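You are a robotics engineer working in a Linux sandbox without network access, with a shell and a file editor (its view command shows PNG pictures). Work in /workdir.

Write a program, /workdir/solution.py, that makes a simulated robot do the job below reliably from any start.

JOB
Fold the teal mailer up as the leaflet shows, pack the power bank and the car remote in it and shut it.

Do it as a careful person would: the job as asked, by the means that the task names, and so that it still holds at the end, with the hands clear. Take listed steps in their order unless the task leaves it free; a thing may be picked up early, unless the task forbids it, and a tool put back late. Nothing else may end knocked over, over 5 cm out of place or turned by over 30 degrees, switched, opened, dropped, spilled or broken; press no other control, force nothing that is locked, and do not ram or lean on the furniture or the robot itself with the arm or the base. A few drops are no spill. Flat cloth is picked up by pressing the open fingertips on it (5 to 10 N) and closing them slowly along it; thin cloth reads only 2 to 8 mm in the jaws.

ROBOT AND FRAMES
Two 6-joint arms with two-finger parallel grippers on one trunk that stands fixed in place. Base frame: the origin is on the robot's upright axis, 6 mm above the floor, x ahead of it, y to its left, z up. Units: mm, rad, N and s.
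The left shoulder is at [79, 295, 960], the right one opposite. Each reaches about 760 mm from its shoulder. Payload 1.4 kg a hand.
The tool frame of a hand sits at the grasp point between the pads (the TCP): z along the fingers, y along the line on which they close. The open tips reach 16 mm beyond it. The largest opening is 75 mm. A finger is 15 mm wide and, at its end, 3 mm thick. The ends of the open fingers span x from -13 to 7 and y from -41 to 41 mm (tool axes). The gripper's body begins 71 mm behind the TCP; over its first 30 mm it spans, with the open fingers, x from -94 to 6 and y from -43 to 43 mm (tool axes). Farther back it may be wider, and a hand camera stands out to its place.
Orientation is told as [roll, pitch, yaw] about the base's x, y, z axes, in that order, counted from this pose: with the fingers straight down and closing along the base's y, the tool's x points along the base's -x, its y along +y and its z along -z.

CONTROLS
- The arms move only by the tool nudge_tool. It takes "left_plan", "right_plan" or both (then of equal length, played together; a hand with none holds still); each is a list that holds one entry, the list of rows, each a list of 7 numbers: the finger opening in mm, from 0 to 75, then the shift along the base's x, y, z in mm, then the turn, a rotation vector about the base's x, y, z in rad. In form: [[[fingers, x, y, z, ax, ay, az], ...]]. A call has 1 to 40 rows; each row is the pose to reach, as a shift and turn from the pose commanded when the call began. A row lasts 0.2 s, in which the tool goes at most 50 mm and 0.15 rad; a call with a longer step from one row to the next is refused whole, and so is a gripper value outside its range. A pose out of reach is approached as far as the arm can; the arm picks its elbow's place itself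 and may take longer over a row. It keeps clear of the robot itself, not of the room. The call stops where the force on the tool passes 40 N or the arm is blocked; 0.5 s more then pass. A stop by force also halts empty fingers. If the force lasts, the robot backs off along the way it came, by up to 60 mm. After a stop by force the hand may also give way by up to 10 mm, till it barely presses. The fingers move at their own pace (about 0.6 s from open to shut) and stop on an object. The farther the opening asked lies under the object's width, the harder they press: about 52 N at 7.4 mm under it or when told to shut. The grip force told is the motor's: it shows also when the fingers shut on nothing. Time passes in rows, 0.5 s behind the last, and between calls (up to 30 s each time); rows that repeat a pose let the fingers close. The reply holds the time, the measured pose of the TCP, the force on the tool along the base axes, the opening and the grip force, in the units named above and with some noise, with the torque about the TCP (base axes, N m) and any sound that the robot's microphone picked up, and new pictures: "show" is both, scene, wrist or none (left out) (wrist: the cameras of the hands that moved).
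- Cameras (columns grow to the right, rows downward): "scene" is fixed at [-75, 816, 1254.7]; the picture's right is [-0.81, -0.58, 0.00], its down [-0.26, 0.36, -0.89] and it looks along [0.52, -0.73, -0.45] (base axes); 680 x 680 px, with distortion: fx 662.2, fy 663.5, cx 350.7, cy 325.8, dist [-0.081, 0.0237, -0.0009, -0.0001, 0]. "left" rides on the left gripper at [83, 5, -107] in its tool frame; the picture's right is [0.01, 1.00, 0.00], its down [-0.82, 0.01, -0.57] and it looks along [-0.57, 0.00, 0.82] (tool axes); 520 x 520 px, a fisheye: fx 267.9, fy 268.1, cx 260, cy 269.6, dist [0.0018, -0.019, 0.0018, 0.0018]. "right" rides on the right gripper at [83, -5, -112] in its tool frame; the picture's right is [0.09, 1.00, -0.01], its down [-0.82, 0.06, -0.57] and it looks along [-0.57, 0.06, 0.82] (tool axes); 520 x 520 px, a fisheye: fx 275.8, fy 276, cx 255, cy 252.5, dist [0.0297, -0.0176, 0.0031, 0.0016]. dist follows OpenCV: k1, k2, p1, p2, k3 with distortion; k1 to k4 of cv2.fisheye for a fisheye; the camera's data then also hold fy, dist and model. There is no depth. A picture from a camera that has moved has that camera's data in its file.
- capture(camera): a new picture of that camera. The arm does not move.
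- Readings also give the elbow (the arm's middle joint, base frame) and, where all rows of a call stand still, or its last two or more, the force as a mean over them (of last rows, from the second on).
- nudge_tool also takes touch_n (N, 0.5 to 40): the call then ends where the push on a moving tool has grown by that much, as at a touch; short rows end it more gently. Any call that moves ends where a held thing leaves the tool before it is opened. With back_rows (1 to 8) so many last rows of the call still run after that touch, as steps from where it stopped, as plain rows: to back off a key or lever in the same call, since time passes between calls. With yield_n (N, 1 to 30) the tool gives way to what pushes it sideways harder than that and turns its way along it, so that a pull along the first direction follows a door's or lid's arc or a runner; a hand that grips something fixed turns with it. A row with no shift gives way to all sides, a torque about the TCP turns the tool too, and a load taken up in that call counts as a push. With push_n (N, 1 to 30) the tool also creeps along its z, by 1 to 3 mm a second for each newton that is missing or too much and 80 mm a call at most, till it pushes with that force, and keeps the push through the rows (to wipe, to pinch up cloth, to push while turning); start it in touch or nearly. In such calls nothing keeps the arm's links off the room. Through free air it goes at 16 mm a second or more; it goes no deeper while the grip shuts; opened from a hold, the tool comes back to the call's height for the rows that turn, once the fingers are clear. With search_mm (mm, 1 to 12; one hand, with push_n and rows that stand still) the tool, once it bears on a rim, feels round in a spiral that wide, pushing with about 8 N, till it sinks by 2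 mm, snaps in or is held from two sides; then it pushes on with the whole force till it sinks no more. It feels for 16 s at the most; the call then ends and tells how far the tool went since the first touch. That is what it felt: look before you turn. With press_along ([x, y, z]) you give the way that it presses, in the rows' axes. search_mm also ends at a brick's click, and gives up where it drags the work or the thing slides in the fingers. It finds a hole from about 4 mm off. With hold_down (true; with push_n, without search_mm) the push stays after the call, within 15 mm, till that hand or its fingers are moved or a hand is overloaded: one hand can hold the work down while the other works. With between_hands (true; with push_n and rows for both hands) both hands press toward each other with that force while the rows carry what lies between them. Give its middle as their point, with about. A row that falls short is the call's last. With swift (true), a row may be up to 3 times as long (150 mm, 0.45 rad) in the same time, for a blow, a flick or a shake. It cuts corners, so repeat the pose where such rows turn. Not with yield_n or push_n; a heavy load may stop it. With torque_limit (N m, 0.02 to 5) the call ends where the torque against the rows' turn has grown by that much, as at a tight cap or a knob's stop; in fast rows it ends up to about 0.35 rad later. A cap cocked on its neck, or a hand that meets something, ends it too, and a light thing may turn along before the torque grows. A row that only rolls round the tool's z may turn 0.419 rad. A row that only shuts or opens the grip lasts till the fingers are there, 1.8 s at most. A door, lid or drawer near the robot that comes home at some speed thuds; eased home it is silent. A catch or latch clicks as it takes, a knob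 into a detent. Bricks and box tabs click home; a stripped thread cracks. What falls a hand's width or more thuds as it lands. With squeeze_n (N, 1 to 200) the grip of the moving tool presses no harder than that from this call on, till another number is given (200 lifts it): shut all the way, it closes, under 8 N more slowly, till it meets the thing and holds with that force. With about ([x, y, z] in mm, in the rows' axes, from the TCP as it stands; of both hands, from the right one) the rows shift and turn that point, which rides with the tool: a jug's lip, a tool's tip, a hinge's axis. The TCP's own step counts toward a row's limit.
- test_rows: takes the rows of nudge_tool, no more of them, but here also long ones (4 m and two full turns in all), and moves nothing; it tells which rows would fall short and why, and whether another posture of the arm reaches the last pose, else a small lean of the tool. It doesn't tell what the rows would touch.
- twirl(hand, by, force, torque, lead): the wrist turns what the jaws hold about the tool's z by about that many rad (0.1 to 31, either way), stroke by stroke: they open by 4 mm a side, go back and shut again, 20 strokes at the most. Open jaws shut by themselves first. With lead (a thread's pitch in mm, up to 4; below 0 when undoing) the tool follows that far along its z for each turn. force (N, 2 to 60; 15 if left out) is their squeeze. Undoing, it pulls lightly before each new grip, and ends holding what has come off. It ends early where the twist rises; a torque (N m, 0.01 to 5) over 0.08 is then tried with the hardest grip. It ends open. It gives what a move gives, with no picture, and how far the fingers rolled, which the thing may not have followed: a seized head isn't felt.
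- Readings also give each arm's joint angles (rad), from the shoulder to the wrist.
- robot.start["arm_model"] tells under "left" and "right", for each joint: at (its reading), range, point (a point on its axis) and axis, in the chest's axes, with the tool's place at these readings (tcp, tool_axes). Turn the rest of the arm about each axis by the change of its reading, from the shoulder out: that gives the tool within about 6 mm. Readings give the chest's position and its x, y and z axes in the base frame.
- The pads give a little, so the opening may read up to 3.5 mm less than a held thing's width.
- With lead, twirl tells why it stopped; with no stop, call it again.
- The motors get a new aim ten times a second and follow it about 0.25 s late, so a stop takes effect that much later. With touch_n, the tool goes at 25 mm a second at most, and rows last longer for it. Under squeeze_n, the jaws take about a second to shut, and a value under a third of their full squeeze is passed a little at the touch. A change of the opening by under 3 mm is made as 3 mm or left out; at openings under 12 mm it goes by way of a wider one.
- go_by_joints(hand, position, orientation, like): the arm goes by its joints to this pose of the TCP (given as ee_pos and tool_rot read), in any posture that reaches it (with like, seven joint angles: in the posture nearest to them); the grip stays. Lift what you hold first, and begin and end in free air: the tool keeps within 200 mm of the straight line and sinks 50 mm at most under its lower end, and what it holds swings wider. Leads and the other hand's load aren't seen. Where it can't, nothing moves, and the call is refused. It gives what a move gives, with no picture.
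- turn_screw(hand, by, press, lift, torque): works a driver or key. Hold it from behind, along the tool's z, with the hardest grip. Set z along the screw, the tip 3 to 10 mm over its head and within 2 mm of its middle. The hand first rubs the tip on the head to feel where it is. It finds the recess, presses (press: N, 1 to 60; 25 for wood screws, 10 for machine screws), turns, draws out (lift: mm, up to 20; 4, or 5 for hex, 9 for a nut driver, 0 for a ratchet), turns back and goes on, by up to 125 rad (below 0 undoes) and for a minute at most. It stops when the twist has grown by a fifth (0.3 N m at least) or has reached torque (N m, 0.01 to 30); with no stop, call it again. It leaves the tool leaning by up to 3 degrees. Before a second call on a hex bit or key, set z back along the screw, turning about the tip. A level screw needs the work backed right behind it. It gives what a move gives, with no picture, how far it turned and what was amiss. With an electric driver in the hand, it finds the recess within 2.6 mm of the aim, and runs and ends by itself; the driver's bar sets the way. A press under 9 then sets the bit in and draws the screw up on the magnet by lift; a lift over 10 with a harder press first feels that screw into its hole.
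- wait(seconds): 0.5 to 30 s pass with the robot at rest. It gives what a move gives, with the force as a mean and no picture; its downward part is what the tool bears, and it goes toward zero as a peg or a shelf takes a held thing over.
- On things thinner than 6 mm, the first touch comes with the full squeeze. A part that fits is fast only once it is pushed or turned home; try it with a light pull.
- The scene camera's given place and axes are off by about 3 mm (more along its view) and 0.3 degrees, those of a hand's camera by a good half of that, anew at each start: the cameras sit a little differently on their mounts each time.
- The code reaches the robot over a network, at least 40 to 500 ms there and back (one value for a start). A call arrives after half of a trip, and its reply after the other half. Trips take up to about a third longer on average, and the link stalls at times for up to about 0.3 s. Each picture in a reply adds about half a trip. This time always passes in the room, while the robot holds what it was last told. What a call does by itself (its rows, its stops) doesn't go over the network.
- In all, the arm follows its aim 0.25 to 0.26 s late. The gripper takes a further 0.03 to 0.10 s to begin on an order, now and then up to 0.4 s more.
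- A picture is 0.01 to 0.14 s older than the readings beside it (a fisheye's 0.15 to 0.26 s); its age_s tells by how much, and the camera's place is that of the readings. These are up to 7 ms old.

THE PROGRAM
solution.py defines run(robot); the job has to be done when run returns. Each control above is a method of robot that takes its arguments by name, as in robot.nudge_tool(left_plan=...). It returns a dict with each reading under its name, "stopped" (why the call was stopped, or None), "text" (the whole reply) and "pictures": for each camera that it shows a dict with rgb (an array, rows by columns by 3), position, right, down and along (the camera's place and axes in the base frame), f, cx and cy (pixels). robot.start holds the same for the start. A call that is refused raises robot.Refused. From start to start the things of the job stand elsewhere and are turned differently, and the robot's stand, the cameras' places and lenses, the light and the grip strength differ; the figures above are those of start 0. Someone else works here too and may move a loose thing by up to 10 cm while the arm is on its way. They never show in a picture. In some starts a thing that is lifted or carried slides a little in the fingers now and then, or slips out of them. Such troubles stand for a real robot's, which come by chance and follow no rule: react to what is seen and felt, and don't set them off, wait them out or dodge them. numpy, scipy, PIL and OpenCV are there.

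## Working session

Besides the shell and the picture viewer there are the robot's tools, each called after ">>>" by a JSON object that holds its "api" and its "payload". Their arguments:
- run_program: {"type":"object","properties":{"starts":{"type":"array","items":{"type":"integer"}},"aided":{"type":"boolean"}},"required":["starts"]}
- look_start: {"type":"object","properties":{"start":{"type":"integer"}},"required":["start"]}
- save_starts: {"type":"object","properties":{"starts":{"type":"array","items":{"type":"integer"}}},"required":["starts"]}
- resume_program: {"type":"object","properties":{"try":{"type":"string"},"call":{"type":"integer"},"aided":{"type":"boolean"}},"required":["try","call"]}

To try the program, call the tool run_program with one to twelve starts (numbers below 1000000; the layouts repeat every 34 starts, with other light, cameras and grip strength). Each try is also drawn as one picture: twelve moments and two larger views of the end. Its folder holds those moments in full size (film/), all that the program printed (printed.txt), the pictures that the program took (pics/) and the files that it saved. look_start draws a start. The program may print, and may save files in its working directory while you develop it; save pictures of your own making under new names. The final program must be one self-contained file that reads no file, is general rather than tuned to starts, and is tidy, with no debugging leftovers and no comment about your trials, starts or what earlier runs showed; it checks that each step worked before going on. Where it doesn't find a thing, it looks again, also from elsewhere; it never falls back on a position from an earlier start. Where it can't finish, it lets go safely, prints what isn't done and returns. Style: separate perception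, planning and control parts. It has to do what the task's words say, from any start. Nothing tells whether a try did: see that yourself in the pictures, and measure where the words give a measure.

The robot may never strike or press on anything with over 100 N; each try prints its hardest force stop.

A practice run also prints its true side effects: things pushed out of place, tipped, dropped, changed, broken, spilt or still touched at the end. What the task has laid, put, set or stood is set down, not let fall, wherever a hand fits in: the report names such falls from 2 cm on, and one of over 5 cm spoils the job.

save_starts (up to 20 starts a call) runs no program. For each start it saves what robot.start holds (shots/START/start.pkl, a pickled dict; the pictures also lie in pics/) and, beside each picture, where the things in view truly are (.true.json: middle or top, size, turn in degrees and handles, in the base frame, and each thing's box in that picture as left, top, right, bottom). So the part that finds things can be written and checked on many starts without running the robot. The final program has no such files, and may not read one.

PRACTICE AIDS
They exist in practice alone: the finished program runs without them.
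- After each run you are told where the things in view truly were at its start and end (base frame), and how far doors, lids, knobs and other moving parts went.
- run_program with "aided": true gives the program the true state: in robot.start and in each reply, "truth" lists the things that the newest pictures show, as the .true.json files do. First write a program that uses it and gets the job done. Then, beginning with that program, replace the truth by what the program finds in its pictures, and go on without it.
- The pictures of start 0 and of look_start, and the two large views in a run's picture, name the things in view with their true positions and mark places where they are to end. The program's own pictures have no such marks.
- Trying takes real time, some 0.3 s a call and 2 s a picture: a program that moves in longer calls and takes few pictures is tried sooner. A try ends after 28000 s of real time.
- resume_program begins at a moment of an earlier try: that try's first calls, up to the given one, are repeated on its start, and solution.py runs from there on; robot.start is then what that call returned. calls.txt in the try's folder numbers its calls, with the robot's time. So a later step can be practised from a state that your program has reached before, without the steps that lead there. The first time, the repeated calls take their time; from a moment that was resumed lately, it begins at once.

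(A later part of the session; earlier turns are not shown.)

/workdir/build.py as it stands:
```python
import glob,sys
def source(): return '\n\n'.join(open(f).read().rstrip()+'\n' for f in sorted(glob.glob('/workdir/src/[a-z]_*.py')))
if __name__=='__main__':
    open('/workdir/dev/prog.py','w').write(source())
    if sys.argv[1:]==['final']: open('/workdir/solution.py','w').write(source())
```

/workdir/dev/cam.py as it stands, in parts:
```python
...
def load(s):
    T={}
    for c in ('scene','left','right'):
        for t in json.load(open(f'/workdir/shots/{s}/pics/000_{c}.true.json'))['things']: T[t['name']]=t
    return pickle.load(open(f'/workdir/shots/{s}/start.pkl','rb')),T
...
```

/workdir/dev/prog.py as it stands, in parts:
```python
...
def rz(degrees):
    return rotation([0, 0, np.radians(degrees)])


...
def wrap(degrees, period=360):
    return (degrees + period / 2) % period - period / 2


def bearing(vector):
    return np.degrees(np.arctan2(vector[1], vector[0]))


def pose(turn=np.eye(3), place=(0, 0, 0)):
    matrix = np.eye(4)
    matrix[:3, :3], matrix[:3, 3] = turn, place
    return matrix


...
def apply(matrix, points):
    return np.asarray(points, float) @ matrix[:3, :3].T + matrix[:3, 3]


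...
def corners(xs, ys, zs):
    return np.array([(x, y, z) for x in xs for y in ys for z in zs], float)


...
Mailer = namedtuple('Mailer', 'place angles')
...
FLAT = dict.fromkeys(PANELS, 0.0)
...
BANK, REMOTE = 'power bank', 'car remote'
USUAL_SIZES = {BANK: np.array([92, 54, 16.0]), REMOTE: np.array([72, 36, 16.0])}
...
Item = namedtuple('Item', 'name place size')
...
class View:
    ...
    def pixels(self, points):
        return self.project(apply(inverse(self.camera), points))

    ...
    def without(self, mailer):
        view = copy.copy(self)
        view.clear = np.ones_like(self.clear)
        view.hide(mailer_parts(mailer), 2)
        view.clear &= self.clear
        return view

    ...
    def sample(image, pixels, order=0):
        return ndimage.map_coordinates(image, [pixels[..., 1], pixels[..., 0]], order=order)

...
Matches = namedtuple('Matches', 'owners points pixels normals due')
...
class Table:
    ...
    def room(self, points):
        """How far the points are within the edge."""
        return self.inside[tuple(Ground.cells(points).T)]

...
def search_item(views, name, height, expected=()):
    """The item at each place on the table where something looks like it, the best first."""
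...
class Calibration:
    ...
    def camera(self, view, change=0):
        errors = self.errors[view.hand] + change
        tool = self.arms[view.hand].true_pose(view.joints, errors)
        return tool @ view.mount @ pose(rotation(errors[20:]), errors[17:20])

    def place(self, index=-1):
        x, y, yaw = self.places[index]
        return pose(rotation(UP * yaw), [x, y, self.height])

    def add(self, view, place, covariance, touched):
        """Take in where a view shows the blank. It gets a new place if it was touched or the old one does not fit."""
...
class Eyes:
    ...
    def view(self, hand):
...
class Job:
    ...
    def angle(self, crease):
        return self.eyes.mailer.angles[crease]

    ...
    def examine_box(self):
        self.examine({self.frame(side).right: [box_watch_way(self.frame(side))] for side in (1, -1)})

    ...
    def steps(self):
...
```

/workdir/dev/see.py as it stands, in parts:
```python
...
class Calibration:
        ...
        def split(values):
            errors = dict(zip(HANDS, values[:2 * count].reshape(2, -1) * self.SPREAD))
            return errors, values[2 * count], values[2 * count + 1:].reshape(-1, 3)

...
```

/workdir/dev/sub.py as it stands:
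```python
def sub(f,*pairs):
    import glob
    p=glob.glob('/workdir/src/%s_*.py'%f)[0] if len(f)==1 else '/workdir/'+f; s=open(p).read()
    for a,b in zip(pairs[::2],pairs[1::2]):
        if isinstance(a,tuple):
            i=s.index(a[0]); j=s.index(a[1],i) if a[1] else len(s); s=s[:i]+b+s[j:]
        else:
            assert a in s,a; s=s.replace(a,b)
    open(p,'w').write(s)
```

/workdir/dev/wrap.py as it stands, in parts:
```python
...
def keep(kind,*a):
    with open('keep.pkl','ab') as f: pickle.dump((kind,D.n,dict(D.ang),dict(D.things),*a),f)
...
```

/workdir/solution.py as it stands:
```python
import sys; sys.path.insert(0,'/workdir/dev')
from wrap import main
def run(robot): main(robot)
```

View /tmp/a.png

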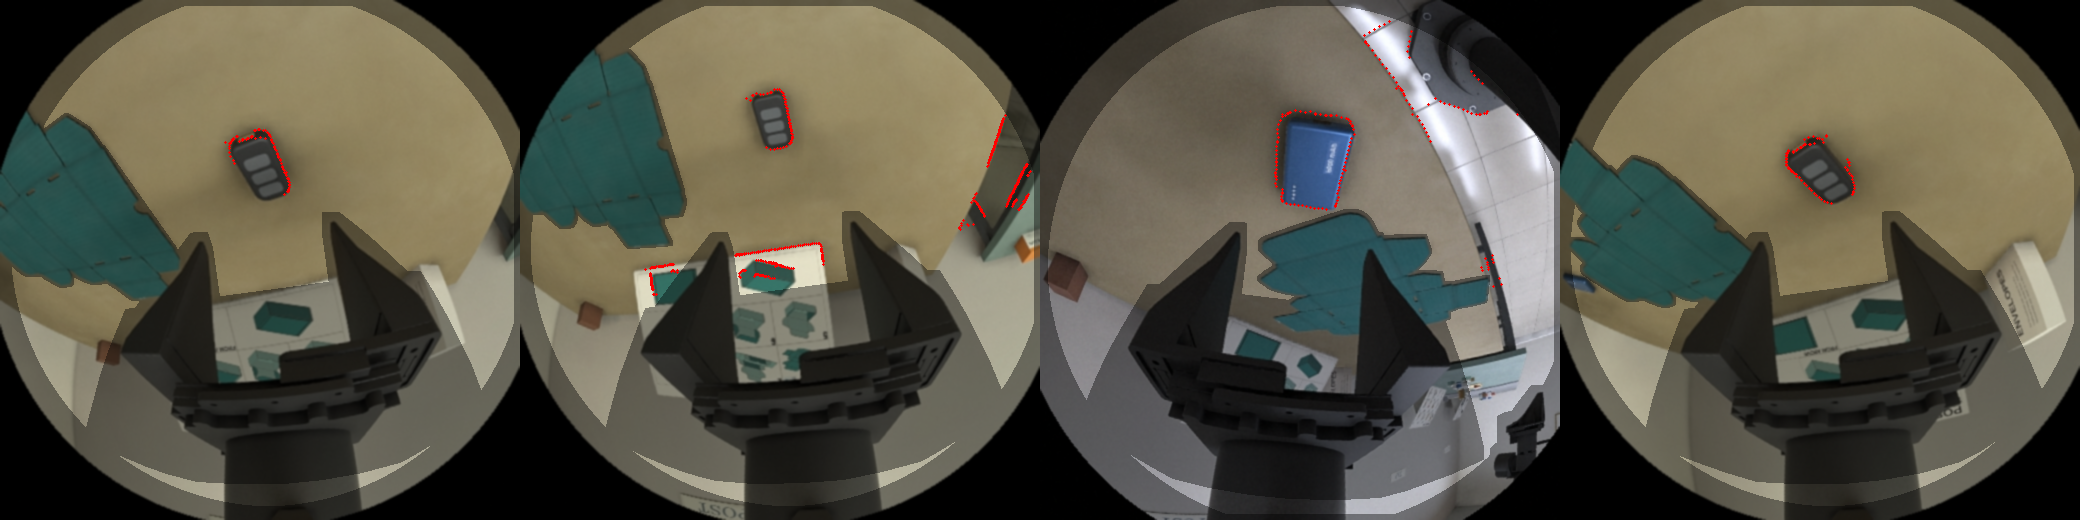

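```bash
cd /workdir && free -g | head -2; df -h /workdir /tmp | cat; cat > dev/t16.py <<'E'
"""collect item sightings with truth (in the calibrated frame) into /tmp/items/"""
import sys; sys.path.insert(0,'/workdir/dev')
from wrap import *
os.makedirs('/tmp/items',exist_ok=True)
def gen(f):
    with open(f,'rb') as f:
        while 1:
            try: yield pickle.load(f)
            except EOFError: return
for d in sorted(glob.glob('/workdir/runs/*_start*')):
    if int(d[14:17])<80 or int(d[14:17])==84 or glob.glob('/tmp/items/%s_*'%d[14:]) or not os.path.exists(d+'/keep.pkl'): continue
    st=sorted(glob.glob(d+'/state_1_*'))
    if not st: continue
    eyes=pickle.load(open(st[0],'rb'))[0].eyes
    if not hasattr(eyes,'fix'): continue
    for e in gen(d+'/keep.pkl'):
        if e[0]=='item' and e[5] in e[3]: cases=[(e[4],e[5],e[6])]
        elif e[0]=='survey': cases=[(e[4],n,Mailer(e[5],FLAT)) for n in USUAL_SIZES]
        else: continue
        for views,name,mailer in cases:
            t=e[3][name]; pickle.dump((views,name,mailer,Item(name,eyes.fix@pose(rz(t['yaw']),t['centre']),np.array(t['size'])),eyes.table),open('/tmp/items/%s_%03d_%s%d.pkl'%(d[14:],e[1],name[0],len(views)),'wb'))
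E
python3 dev/t16.py; ls /tmp/items | wc -l; python3 - <<'E'
import sys; sys.path.insert(0,'/workdir/dev')
from wrap import *
seen=set(); ims={BANK:[],REMOTE:[]}
for f in sorted(glob.glob('/tmp/items/*[pc]1.pkl')):
    views,name,mailer,t,table=pickle.load(open(f,'rb'))
    k=(f.split('_')[1],name)
    if len(views)>1 or k in seen: continue
    v=views[0]
    if np.linalg.norm(v.camera[:3,3]-t.place[:3,3])>260: continue
    seen.add(k); p=v.pixels(t.place[:3,3]); ims[name].append(cv2.resize(cv2.getRectSubPix(v.rgb,(130,130),tuple(map(float,p))),(170,170)))
rows=[]
for n in ims:
    a=ims[n][:16]; a+=[a[0]*0]*(16-len(a)); rows+=[np.hstack(a[:8]),np.hstack(a[8:])]
cv2.imwrite('/tmp/b.png',np.vstack(rows)[...,::-1])
E
```

```text
               total        used        free      shared  buff/cache   available
Mem:               3           0           3           0           0           3
Filesystem      Size  Used Avail Use% Mounted on
/dev/vda        252G  7.7G   74G  10% /
/dev/vda        252G  7.7G   74G  10% /
203[ WARN:0@1.555] global loadsave.cpp:1063 imwrite_ Unsupported depth image for selected encoder is fallbacked to CV_8U.
```

View /tmp/b.png

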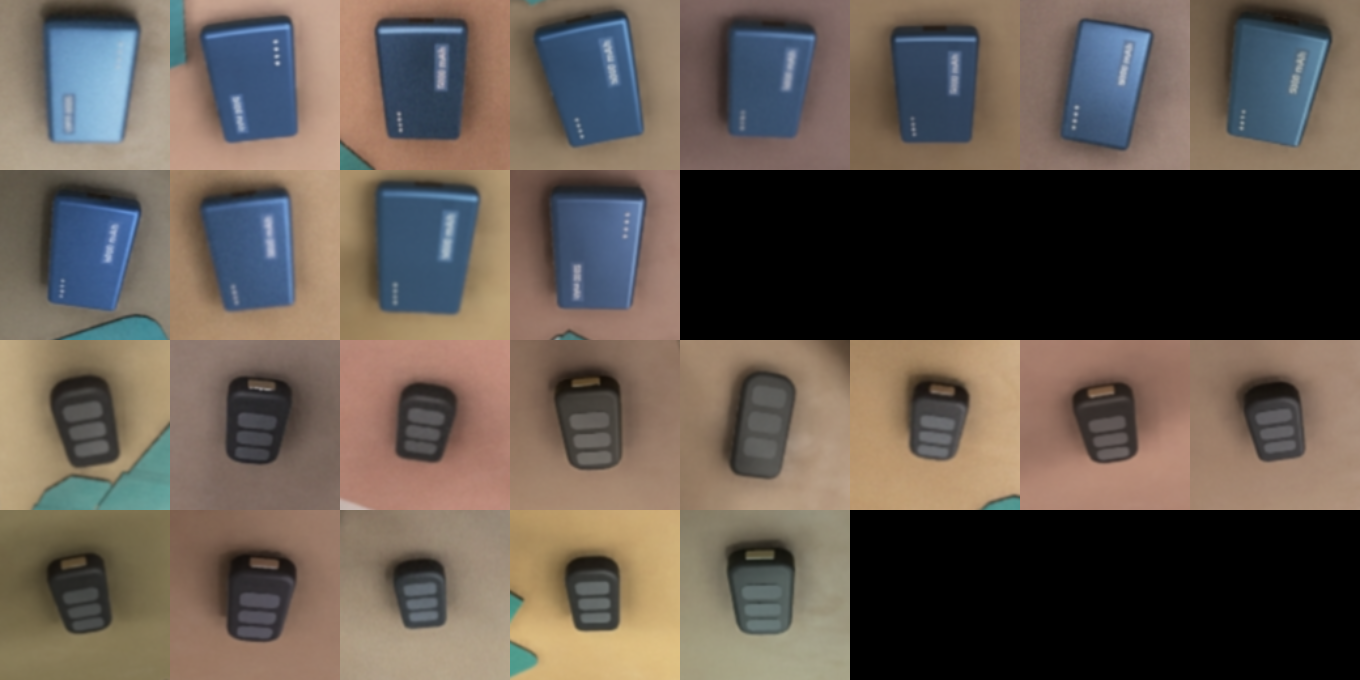

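```bash
cd /workdir && cat > dev/t17.py <<'E'
"""item search regression on /tmp/items"""
import sys; sys.path.insert(0,'/workdir/dev')
from wrap import *
from multiprocessing import Pool
def one(f):
    views,name,mailer,t,table=pickle.load(open(f,'rb')); vs=[v.without(mailer) for v in views]
    c=[(np.linalg.norm(it.place[:2,3]-t.place[:2,3])<16 and abs(wrap(bearing(it.place[:,0])-bearing(t.place[:,0]),180))<7,sh,it) for it,sh in search_item(vs,name,mailer.place[2,3]+6.5) if table.room(it.place[:3,3])>0]
    g=max([(s,it.size[0]-t.size[0],wrap(bearing(it.place[:,0])-bearing(t.place[:,0]),180),*(it.place[:2,3]-t.place[:2,3])) for k,s,it in c if k],default=(0,)*5); b=max([(s,*it.place[:2,3]) for k,s,it in c if not k],default=(0,0,0))
    v=min(vs,key=lambda v:np.linalg.norm(v.camera[:3,3]-t.place[:3,3])+1e3*(1-v.sample(v.clear,v.pixels(t.place[None,:3,3]))[0]))
    p=v.pixels(apply(t.place,corners(np.linspace(-.35,.35,7),np.linspace(-.3,.3,5),[.5])*t.size)); col=np.log(np.median([v.sample(ch,p) for ch in np.moveaxis(v.rgb,2,0)],axis=1)+8)
    return f[11:-4],name,g,b,np.linalg.norm(v.camera[:3,3]-t.place[:3,3]),col
if __name__=='__main__':
    R=Pool(2).map(one,sorted(glob.glob('/tmp/items/*%s.pkl'%(sys.argv[1:] or [''])[0])),4); np.set_printoptions(precision=2)
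    for n in USUAL_SIZES:
        A=[r for r in R if r[1]==n and r[4]<450]; G=np.array([r[2] for r in A]); C=np.array([r[5] for r in A]); q=lambda a:np.percentile(a,[0,5,50,95,100])
        print(n,len(A),'fit',q(G[:,0]),'size',q(G[:,1]),'yaw',q(G[:,2]),'\n  false',q([r[3][0] for r in R if r[1]==n]),'b-r',q(C[:,2]-C[:,0]),'b-g',q(C[:,2]-C[:,1]),'g',q(np.exp(C[:,1])))
    for r in R:
        if r[2][0]<.76 and r[4]<450 or r[3][0]>.5: print(r[0],np.array(r[2]),np.array(r[3]),round(r[4]))
E
time python3 dev/t17.py | cut -c1-200 | head -70; python3 - <<'E'
import json,glob,cv2,numpy as np
for n in ('power bank','car remote'):
  o=[]
  for s in range(34):
    f='/workdir/shots/%d/pics/000_scene'%s; d=json.load(open(f+'.true.json')); d=d if isinstance(d,list) else d.get('things',d); im=cv2.imread(f+'.png')
    for t in d:
        if t['name']==n:
            l,u,r,b=t['box']; c=np.log(np.median(im[int((u+b)/2)-2:int((u+b)/2)+1,int((l+r)/2)-2:int((l+r)/2)+3].reshape(-1,3),axis=0)+8); o.append(round(float(c[0]-c[2]),2))
  print(n,sorted(o))
E
```

```text
power bank 108 fit [0.61 0.67 0.96 1.   1.  ] size [-2.4  -1.95 -0.46  4.67  9.29] yaw [-1.19 -0.92 -0.01  1.81  2.98] 
  false [0.   0.   0.41 0.78 0.94] b-r [0.38 0.47 0.55 0.79 0.82] b-g [0.16 0.18 0.27 0.4  0.42] g [ 65.44  70.79  88.3  141.77 190.06]
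car remote 91 fit [0.74 0.86 1.   1.   1.  ] size [-2.58 -1.65 -0.21  1.22  3.93] yaw [-1.14 -0.94 -0.17  0.59  1.46] 
  false [0.   0.   0.21 0.64 0.76] b-r [-0.18 -0.12 -0.02  0.11  0.13] b-g [-0.07 -0.05 -0.02  0.08  0.09] g [ 54.91  58.5   76.07 110.87 131.08]
080_start22_080_c37 [ 0.82 -0.24 -0.41  1.61  0.1 ] [  0.52 153.99 650.79] 235
080_start22_080_p37 [ 0.99 -2.3  -0.37 -3.03  0.14] [  0.54 159.92 642.58] 355
080_start22_099_c1 [ 1.   -0.43 -0.04  1.86  1.18] [  0.59 181.64 175.78] 301
080_start28_084_c39 [ 1.   -0.76  0.21  1.65 -2.08] [  0.56 334.85 689.07] 432
080_start28_084_p39 [ 0.89 -0.52  0.19 -0.26 -1.14] [  0.52 217.25 579.18] 297
080_start28_087_p1 [ 1.   -0.5   0.36 -0.62 -0.57] [  0.8  862.71 211.32] 301
080_start28_089_p1 [ 1.   -0.93  0.14 -0.75 -1.01] [  0.54 790.78 249.14] 232
080_start28_099_p1 [ 1.   -0.94 -0.13 -1.2   0.27] [  0.52 439.46 718.69] 231
080_start5_082_c38 [ 0.84  0.35 -0.72  1.03 -0.09] [  0.65 828.64 710.69] 284
080_start5_082_p38 [ 0.79 -0.56 -0.42 -0.86  0.22] [   0.56  762.05 -552.65] 328
080_start5_085_p1 [ 0.85 -0.27  2.08 -0.11 -2.16] [   0.74  809.01 -440.17] 303
080_start8_078_c36 [ 0.9  -0.09  0.15  2.6  -1.23] [  0.63 700.35 722.1 ] 321
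080_start8_078_p36 [ 0.89 -0.7   0.65 -0.19 -0.  ] [  0.53 700.05 713.84] 327
080_start8_081_p1 [ 1.   -0.47  0.84 -1.63  2.56] [   0.68  702.55 -271.08] 307
080_start8_083_p1 [ 1.   -0.8   0.39 -1.79  0.45] [  0.68 193.98  -3.9 ] 239
080_start8_093_p1 [ 1.   -1.05  0.43 -3.49 -0.58] [  0.75 576.69 716.3 ] 238
082_start15_042_c18 [0.94 0.97 1.46 1.49 0.61] [   0.61  874.3  -276.29] 393
082_start15_045_p1 [ 1.   -0.72  0.04  0.47 -0.34] [  0.94 689.2  337.85] 296
082_start15_061_c1 [1.   0.76 0.23 1.9  0.01] [  0.64 705.46 195.54] 304
082_start15_063_c1 [1.   0.22 0.29 0.37 0.08] [  0.54 768.72 -17.53] 235
082_start15_303_p1 [ 1.   -1.27 -0.41  0.74 -0.72] [  0.54 711.35 197.12] 224
082_start28_087_p1 [ 1.   -0.59  0.56 -0.34  0.43] [  0.74 861.96 211.66] 302
082_start5_082_p38 [ 0.74  0.11  0.03 -0.59  0.  ] [   0.54  761.6  -551.9 ] 329
082_start5_085_p1 [ 0.87 -0.28  1.75 -0.25 -2.19] [   0.71  833.49 -443.31] 302
082_start5_288_p1 [ 0.66  1.5   1.52 -2.22 -0.52] [   0.46  747.53 -533.47] 232
082_start5_290_p1 [ 0.77  0.56  2.33 -0.21 -0.58] [   0.77  806.74 -435.  ] 300
082_start8_081_p1 [ 1.   -0.57  0.71 -1.36  2.27] [   0.7   703.66 -272.14] 308
082_start8_083_p1 [ 1.   -0.72  0.42 -1.29  0.97] [  0.6  802.76 -45.79] 240
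082_start8_287_c1 [ 0.93 -0.56 -0.56  2.86 -2.19] [   0.69  690.88 -320.21] 232
082_start8_292_c1 [ 1.   -1.35 -0.21  3.54 -2.67] [   0.58  330.7  -467.42] 173
082_start8_300_c1 [ 1.   -0.21 -0.03  3.28 -2.34] [   0.76  680.76 -306.23] 231
082_start8_303_c1 [ 1.   -0.77  0.19  3.88 -2.84] [   0.57  107.61 -529.53] 230
083_start0_078_c36 [ 0.97  0.22 -0.31 -0.08 -1.61] [  0.51 815.85 259.76] 396
083_start0_081_p1 [ 1.    0.67 -0.16  2.74  1.61] [  0.58 795.51  66.05] 297
083_start12_068_c31 [1.   0.29 0.01 0.54 1.55] [   0.56  780.1  -451.14] 344
083_start12_068_p31 [ 0.97  1.41 -0.64 -0.06  0.93] [  0.58 725.4  160.88] 336
083_start12_071_p1 [ 0.75  9.29 -1.19  4.41 -3.31] [0 0 0] 301
083_start30_061_p1 [ 1.   -0.12  0.21  1.56 -0.29] [  0.91 762.83 -94.44] 302
083_start30_063_p1 [ 0.7   2.72  2.98  1.7  -2.73] [   0.49  689.53 -180.51] 232
083_start30_065_p1 [ 1.   -0.05  0.53  1.5   1.23] [  0.86 763.88 -90.91] 300
085_start12_068_c31 [ 1.    0.32 -0.17  1.16  1.73] [   0.58  779.24 -449.72] 344
085_start12_071_p1 [ 0.69  8.85 -1.15  3.87 -2.9 ] [0 0 0] 300
085_start12_288_p1 [ 0.69  9.04 -0.63  5.12 -2.17] [  0.37 513.31 -97.37] 231
085_start12_290_p1 [ 0.83  0.74 -0.21  0.77  1.67] [   0.51  785.18 -451.17] 300
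085_start12_292_p1 [ 0.95 -0.23 -0.33  0.61  1.86] [  0.54 514.53 -84.31] 230
085_start12_294_p1 [ 0.62  5.32 -0.54  3.34 -0.55] [   0.07  380.81 -516.77] 171
085_start1_086_c40 [ 0.96  1.48  0.55  0.88 -1.93] [   0.55  862.8  -631.25] 356
085_start1_086_p40 [ 0.85 -1.16  0.17 -1.4   1.23] [   0.6   828.65 -234.54] 284
085_start1_089_p1 [ 0.61 -1.16 -0.31 -1.57  0.6 ] [  0.89 586.88 194.73] 303
085_start1_093_p1 [0 0 0 0 0] [   0.7   833.59 -186.86] 644
085_start1_112_p8 [ 0.83 -0.25  0.18 -0.34  0.79] [  0.65 879.4  125.66] 364
085_start1_114_p1 [ 0.68  3.08  1.08 -1.74 -0.75] [0 0 0] 235
085_start1_116_p1 [ 0.67 -0.55 -0.07 -1.59  1.13] [  0.68 586.07 193.72] 302
085_start1_120_p1 [0 0 0 0 0] [   0.64  836.45 -188.77] 644
085_start1_139_p8 [ 0.8  -0.75  0.05 -0.38  0.4 ] [  0.64 880.08 126.22] 363
085_start1_141_p1 [ 0.7   3.23  1.46 -2.04 -1.  ] [0 0 0] 235
085_start1_143_p1 [ 0.72  1.56  1.85 -2.43  0.19] [0 0 0] 181
085_start1_155_c1 [ 0.93  0.84 -0.49  2.36 -0.56] [  0.51 874.2  142.35] 299
085_start2_082_c38 [ 0.98  0.95 -1.1   0.93 -2.51] [  0.51 822.07  79.71] 401
085_start2_082_p38 [ 0.98 -0.16  0.24  1.84 -0.81] [  0.54 819.36 136.33] 375
085_start3_078_c36 [ 0.74  0.56  0.75  1.73 -0.23] [   0.58  806.18 -562.89] 271
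085_start3_078_p36 [ 0.81 -0.41 -0.94 -2.57 -0.41] [  0.53 701.91 116.03] 300
085_start3_081_p1 [ 0.69 -0.88 -1.02 -2.62 -1.31] [   0.88  806.45 -576.57] 300
085_start3_084_c1 [ 1.    0.3  -0.14  1.89 -0.82] [  0.74 729.29  24.55] 303
085_start4_078_c36 [ 0.92 -0.51 -0.11  0.93  0.07] [   0.53  499.51 -434.52] 236
085_start4_078_p36 [ 1.   -0.39 -0.36 -1.2  -1.31] [   0.51  738.98 -626.58] 330
real	0m38.432s
user	1m14.067s
sys	0m1.770s
Traceback (most recent call last):
  File "<stdin>", line 8, in <module>
KeyError: 'box'
```

```bash
cd /workdir && python3 - <<'E'
import json,glob,cv2,numpy as np
for n in ('power bank','car remote'):
  o=[]
  for s in range(34):
   for cam in ('left','right'):
    f='/workdir/shots/%d/pics/000_%s'%(s,cam); d=json.load(open(f+'.true.json')); d=d if isinstance(d,list) else d.get('things',d); im=cv2.imread(f+'.png')
    for t in d:
        if t['name']==n:
            k=[k for k in t if 'box' in k or 'pix' in k][0]
            l,u,r,b=t[k]
            if min(l,u)<20 or max(r,b)>500 or b>300: continue
            c=np.log(np.median(im[int((u+b)/2)-3:int((u+b)/2)+4,int((l+r)/2)-3:int((l+r)/2)+4].reshape(-1,3),axis=0)+8); o.append((s,round(float(c[1]-c[2]),2),round(float(c[0]-c[1]),2)))
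  print(n,' '.join('%d:%g,%g'%x for x in o))
E
python3 - <<'E'
import sys; sys.path.insert(0,'/workdir/dev')
from sub import sub
sub('b','CORNER_RADII = {BANK: 4, REMOTE: 9}\n','CORNER_RADII = {BANK: 4, REMOTE: 9}\nHUES = {BANK: (0.3, 0.3), REMOTE: (0, 0)}\n')
sub('d','''    def teal_ends(self''','''    def colours(self, pixels):
        """Logarithms of red, green and blue; their two differences make the hue, which shade does not change."""
        return np.log(np.stack([self.sample(channel, pixels, 1) for channel in np.moveaxis(self.rgb, 2, 0)], -1) + 8)

    def teal_ends(self''',
("        colours = np.stack([self.sample(channel, line, 1)","        ends = pixels + normals * offsets[:, None]\n        return Matches(np.zeros"),
'''        colours = self.colours(line)
        colours = np.dstack([np.exp(colours - colours[:, :1]).mean(axis=2), KH * np.diff(colours)])
        change = np.maximum.accumulate(np.linalg.norm(colours - colours[:, :1], axis=2), axis=1)
        offsets = steps[1:-5][(change[:, 6:] - change[:, :-6]).argmax(axis=1)]
        due = self.sample(self.clear, line).all(axis=1)
        found = due & (change[:, -1] > 0.2)
''',
'''    return item, share - 3 * max(0, abs(item.size[0] / USUAL_SIZES[item.name][0] - 1) - 0.09)
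''','''    return item, share - 3 * max(0, abs(item.size[0] / USUAL_SIZES[item.name][0] - 1) - 0.09) - doubt(views[0], item)
''',
'''def fit_item(''','''def doubt(view, item):
    """How much speaks against an item in a view: the wrong hue on its top, and a great distance."""
    top = apply(item.place, corners(np.linspace(-0.4, 0.4, 9), np.linspace(-0.35, 0.35, 5), [0.5]) * item.size)
    off = np.linalg.norm(np.diff(view.colours(view.pixels(top))) - HUES[item.name], axis=1)
    distance = np.linalg.norm(view.camera[:3, 3] - item.place[:3, 3])
    return 2.5 * max(0, np.percentile(off, 70) - 0.22) + max(0, distance - 380) / 500


def fit_item(''')
E
for k in 0.5 1.5 3; do python3 build.py; echo "KH=$k" >> dev/prog.py; python3 dev/t17.py | cut -c1-200 | head -4; done
```

```text
power bank 108 fit [0.64 0.66 0.96 1.   1.  ] size [-2.8  -2.22 -0.69  4.13  9.34] yaw [-1.39 -0.95 -0.03  2.05  3.04] 
  false [-1.4  -1.2  -0.28  0.    0.24] b-r [0.38 0.47 0.55 0.79 0.82] b-g [0.16 0.18 0.27 0.4  0.42] g [ 65.44  70.79  88.3  141.77 190.06]
car remote 91 fit [0.74 0.86 1.   1.   1.  ] size [-2.65 -1.65 -0.24  1.21  4.3 ] yaw [-1.14 -0.98 -0.22  0.62  1.3 ] 
  false [-0.84 -0.39  0.    0.49  0.58] b-r [-0.18 -0.12 -0.02  0.11  0.13] b-g [-0.07 -0.05 -0.02  0.08  0.09] g [ 54.91  58.5   76.07 110.87 131.08]
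power bank 108 fit [0.84 0.9  1.   1.   1.  ] size [-4.46 -3.   -2.01 -0.67 -0.37] yaw [-1.11 -0.77 -0.07  0.64  1.12] 
  false [-1.4  -1.2  -0.27  0.    0.24] b-r [0.38 0.47 0.55 0.79 0.82] b-g [0.16 0.18 0.27 0.4  0.42] g [ 65.44  70.79  88.3  141.77 190.06]
car remote 91 fit [0.76 0.87 1.   1.   1.  ] size [-2.76 -1.81 -0.4   0.73  3.41] yaw [-1.17 -0.95 -0.22  0.49  1.37] 
  false [-0.99 -0.42  0.    0.51  0.58] b-r [-0.18 -0.12 -0.02  0.11  0.13] b-g [-0.07 -0.05 -0.02  0.08  0.09] g [ 54.91  58.5   76.07 110.87 131.08]
power bank 108 fit [0.8  0.88 1.   1.   1.  ] size [-6.33 -3.52 -2.35 -1.01 -0.61] yaw [-1.12 -0.78 -0.05  0.68  0.91] 
  false [-1.4  -1.2  -0.28  0.    0.33] b-r [0.38 0.47 0.55 0.79 0.82] b-g [0.16 0.18 0.27 0.4  0.42] g [ 65.44  70.79  88.3  141.77 190.06]
car remote 91 fit [0.83 0.89 1.   1.   1.  ] size [-3.18 -2.91 -1.14  0.32  3.24] yaw [-1.   -0.84 -0.2   0.54  1.38] 
  false [-0.93 -0.35  0.    0.53  0.58] b-r [-0.18 -0.12 -0.02  0.11  0.13] b-g [-0.07 -0.05 -0.02  0.08  0.09] g [ 54.91  58.5   76.07 110.87 131.08]Traceback (most recent call last):
  File "<stdin>", line 9, in <module>
IndexError: list index out of range
```

```bash
cd /workdir && head -c 600 shots/3/pics/000_left.true.json; echo; python3 - <<'E'
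import sys; sys.path.insert(0,'/workdir/dev')
from sub import sub
sub('d','''        colours = np.dstack([np.exp(colours - colours[:, :1]).mean(axis=2), KH * np.diff(colours)])
        change = np.maximum.accumulate(np.linalg.norm(colours - colours[:, :1], axis=2), axis=1)
''','''        ratios = np.expm1(colours - colours[:, :1])
        change = np.maximum.accumulate(np.linalg.norm(np.dstack([ratios.mean(axis=2), KH * np.diff(ratios)]), axis=2), axis=1)
''')
E
for k in 2 3.5; do python3 build.py; echo "KH=$k" >> dev/prog.py; python3 dev/t17.py | cut -c1-200 | head -14; done
```

```text
{"time_s": 0.0, "things": [{"name": "teal mailer", "centre": [375.0, -70.0, 751.0], "size": [176.0, 105.0, 3.0], "yaw": -84.0, "tilt": 0, "foot_top_z": [749.0, 752.0], "box": [114, 180, 236, 256]}, {"name": "power bank", "centre": [441.0, -447.0, 757.0], "size": [93.0, 54.0, 16.0], "yaw": -145.0, "tilt": 0, "foot_top_z": [749.0, 765.0], "box": [23, 245, 57, 283]}, {"name": "teal mailer inside", "top": [379.0, -69.0, 752.0], "size": [132.0, 78.0], "yaw": -84.0}, {"name": "car remote", "centre": [339.0, 217.0, 757.0], "size": [68.0, 34.0, 15.0], "yaw": -136.0, "tilt": 0, "foot_top_z": [749.0, 76
power bank 108 fit [0.63 0.69 0.88 1.   1.  ] size [-6.39 -4.26 -1.91 -0.4   0.92] yaw [-3.74 -0.86 -0.    0.67  2.34] 
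  false [-1.4  -1.2  -0.29  0.    0.28] b-r [0.38 0.47 0.55 0.79 0.82] b-g [0.16 0.18 0.27 0.4  0.42] g [ 65.44  70.79  88.3  141.77 190.06]
car remote 91 fit [0.75 0.86 1.   1.   1.  ] size [-2.67 -1.62 -0.2   1.06  3.83] yaw [-1.22 -0.98 -0.17  0.56  1.48] 
  false [-0.88 -0.42  0.    0.53  0.58] b-r [-0.18 -0.12 -0.02  0.11  0.13] b-g [-0.07 -0.05 -0.02  0.08  0.09] g [ 54.91  58.5   76.07 110.87 131.08]
080_start22_099_c1 [ 1.   -0.53 -0.03  1.82  1.21] [  0.56 181.71 175.43] 301
080_start5_082_c38 [ 0.84  0.26 -0.73  0.98 -0.13] [  0.54  58.11 295.02] 284
080_start8_078_c36 [ 0.9  -0.22  0.12  2.58 -1.21] [  0.51 538.83 115.07] 321
080_start8_085_p1 [ 0.76 -1.36  0.3  -0.17 -7.59] [ -0.75 722.08  65.49] 178
082_start15_063_c1 [1.   0.25 0.21 0.37 0.11] [  0.57 772.   -16.76] 235
082_start15_305_p1 [ 0.74 -1.92 -0.34  7.29  1.13] [0 0 0] 166
082_start8_078_c36 [ 0.87 -0.18 -0.01  2.69 -1.06] [  0.52 539.05 115.57] 321
082_start8_085_p1 [ 0.75 -1.21  0.32 -0.06 -7.97] [ -0.79 723.81  71.83] 179
082_start8_292_c1 [ 1.   -1.33 -0.17  3.47 -2.66] [   0.58  330.68 -467.47] 173
082_start8_300_c1 [ 1.   -0.21 -0.04  3.29 -2.37] [   0.52  689.66 -309.15] 231
power bank 108 fit [0.64 0.7  0.82 1.   1.  ] size [-11.29  -4.93  -2.31  -0.82   0.55] yaw [-1.75 -0.92  0.04  0.82  1.4 ] 
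  false [-1.4  -1.2  -0.28  0.    0.3 ] b-r [0.38 0.47 0.55 0.79 0.82] b-g [0.16 0.18 0.27 0.4  0.42] g [ 65.44  70.79  88.3  141.77 190.06]
car remote 91 fit [0.8  0.87 1.   1.   1.  ] size [-2.83 -1.54 -0.31  1.16  4.17] yaw [-1.48 -1.03 -0.18  0.75  1.65] 
  false [-0.86 -0.34  0.    0.51  0.57] b-r [-0.18 -0.12 -0.02  0.11  0.13] b-g [-0.07 -0.05 -0.02  0.08  0.09] g [ 54.91  58.5   76.07 110.87 131.08]
080_start22_080_c37 [ 0.84 -0.52 -0.33  1.61  0.01] [  0.51 154.13 649.48] 235
080_start22_080_p37 [  0.67 -11.29  -1.14   1.73  -3.05] [  -0.17  819.44 -146.57] 355
080_start22_083_p1 [ 0.67 -1.5  -0.66  2.4   0.24] [  -0.19  852.39 -188.64] 300
080_start22_099_c1 [ 1.   -0.64 -0.23  1.83  1.27] [  0.51 182.01 173.71] 301
080_start8_078_c36 [ 0.9  -0.4   0.04  2.51 -1.15] [  0.52 538.19 115.59] 321
082_start15_063_c1 [1.   0.42 0.08 0.48 0.09] [  0.57 771.46 -16.52] 235
082_start15_305_p1 [ 0.74 -1.93 -0.32  7.04  1.06] [0 0 0] 166
082_start8_078_c36 [ 0.87 -0.31 -0.18  2.71 -1.11] [  0.52 538.66 115.43] 321
082_start8_085_p1 [ 0.76 -1.37  0.32 -0.15 -7.47] [ -0.29 756.85  47.02] 179
082_start8_292_c1 [ 1.   -1.25 -0.43  3.29 -2.68] [   0.55  330.92 -468.1 ] 173
```

```bash
cd /workdir && python3 - <<'E'
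import json,glob,cv2,numpy as np
for n in ('power bank','car remote'):
  o=[]
  for s in range(34):
   for cam in ('left','right'):
    f='/workdir/shots/%d/pics/000_%s'%(s,cam); d=json.load(open(f+'.true.json'))['things']; im=cv2.imread(f+'.png')
    for t in d:
        if t['name']==n and 'box' in t:
            l,u,r,b=t['box']
            if min(l,u)<20 or max(r,b)>500 or b>260: continue
            c=np.log(np.median(im[int((u+b)/2)-3:int((u+b)/2)+4,int((l+r)/2)-3:int((l+r)/2)+4].reshape(-1,3),axis=0)+8); o.append((s,round(float(c[1]-c[2]),2),round(float(c[0]-c[1]),2)))
  print(n,' '.join('%d:%g,%g'%x for x in o))
import sys; sys.path.insert(0,'/workdir/dev')
from sub import sub
sub('d',('        ratios = np.expm1','        due = self.sample(self.clear, line)'),'''        colours -= colours[:, :1]
        change = np.hypot(np.expm1(colours).mean(axis=2), 1.4 * np.linalg.norm(np.diff(colours), axis=2))
        change = np.maximum.accumulate(change, axis=1)
        offsets = steps[:-6][(change[:, 6:] - change[:, :-6]).argmax(axis=1)]
''')
E
python3 build.py; python3 dev/t17.py | cut -c1-200 | head -24
```

```text
power bank 1:0.41,0.4 3:0.34,0.38 5:0.15,0.18 9:0.34,0.23 11:0.27,0.26 12:0.26,0.24 14:0.32,0.3 15:0.36,0.31 17:0.3,0.3 18:0.39,0.29 24:0.28,0.3 24:0.36,0.28 25:0.38,0.35 28:0.32,0.35 31:0.25,0.3 33:0.3,0.41
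car remote 3:0.08,0.06 3:0.08,0.09 5:-0.05,-0.07 6:0.11,-0.01 7:0.05,0 7:0.02,-0.05 9:0.03,-0.08 11:-0.02,0.08 12:-0.09,-0.02 12:-0.04,0.03 13:-0.03,-0.02 17:0.06,-0.02 17:0.04,0.01 19:0.05,0.11 22:-0.01,-0.02 23:0.1,0.04 26:0.06,0.05 27:0.09,-0.01 27:0.05,0.05 29:-0.02,0.04 31:-0.01,0.03 32:-0.06,0.1
power bank 108 fit [0.85 0.89 1.   1.   1.  ] size [-3.46 -2.34 -1.32 -0.02  0.48] yaw [-1.05 -0.74 -0.06  0.64  0.95] 
  false [-1.4  -1.21 -0.28  0.    0.33] b-r [0.38 0.47 0.55 0.79 0.82] b-g [0.16 0.18 0.27 0.4  0.42] g [ 65.44  70.79  88.3  141.77 190.06]
car remote 91 fit [0.76 0.88 1.   1.   1.  ] size [-2.07 -1.15  0.28  1.58  4.09] yaw [-1.24 -1.03 -0.2   0.49  1.52] 
  false [-0.94 -0.41  0.    0.5   0.56] b-r [-0.18 -0.12 -0.02  0.11  0.13] b-g [-0.07 -0.05 -0.02  0.08  0.09] g [ 54.91  58.5   76.07 110.87 131.08]
080_start5_082_c38 [ 0.85  1.05 -0.57  0.99 -0.  ] [  0.54  59.25 295.8 ] 284
082_start15_063_c1 [1.   0.84 0.2  0.41 0.08] [  0.51 768.1  -18.09] 235
082_start8_292_c1 [ 1.   -0.89 -0.14  3.52 -2.65] [   0.56  330.73 -467.48] 173
082_start8_300_c1 [ 1.    0.28  0.07  3.27 -2.33] [   0.53  679.47 -306.76] 231
082_start8_303_c1 [ 1.   -0.23  0.16  3.87 -2.82] [   0.55   98.91 -551.63] 230
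085_start3_078_c36 [ 0.76  0.9   0.69  1.68 -0.2 ] [  0.36 694.08 125.39] 271
```

```bash
cd /workdir && python3 - <<'E'
import sys; sys.path.insert(0,'dev')
from sub import sub
sub('e','least=0.55','least=0.6')
sub('g','np.linspace(0.76, 0.55, 10)','np.linspace(0.76, 0.6, 10)',
'''            if grasp is None:
                break
''','''            if grasp is None:
                del eyes.items[name]
                break
''',
'''        self.examine_box()
        frame = self.frame()
        hold = lid_grip_way''','''        self.examine_box()
        if self.angle('left wing') > 84:
            return
        frame = self.frame()
        hold = lid_grip_way''',
"    except Trouble as trouble:\n        print('Stopped","    except Exception as trouble:\n        print('Stopped")
E
python3 build.py; NF=1 python3 dev/mock.py 0 420 1 | tail -5
```

```text
calls 249 time 585 reach_for+16 leant 2; fold_front+13 hands near -25; fold_back+10 hands near -26; fold_back+13 hands near -29
```

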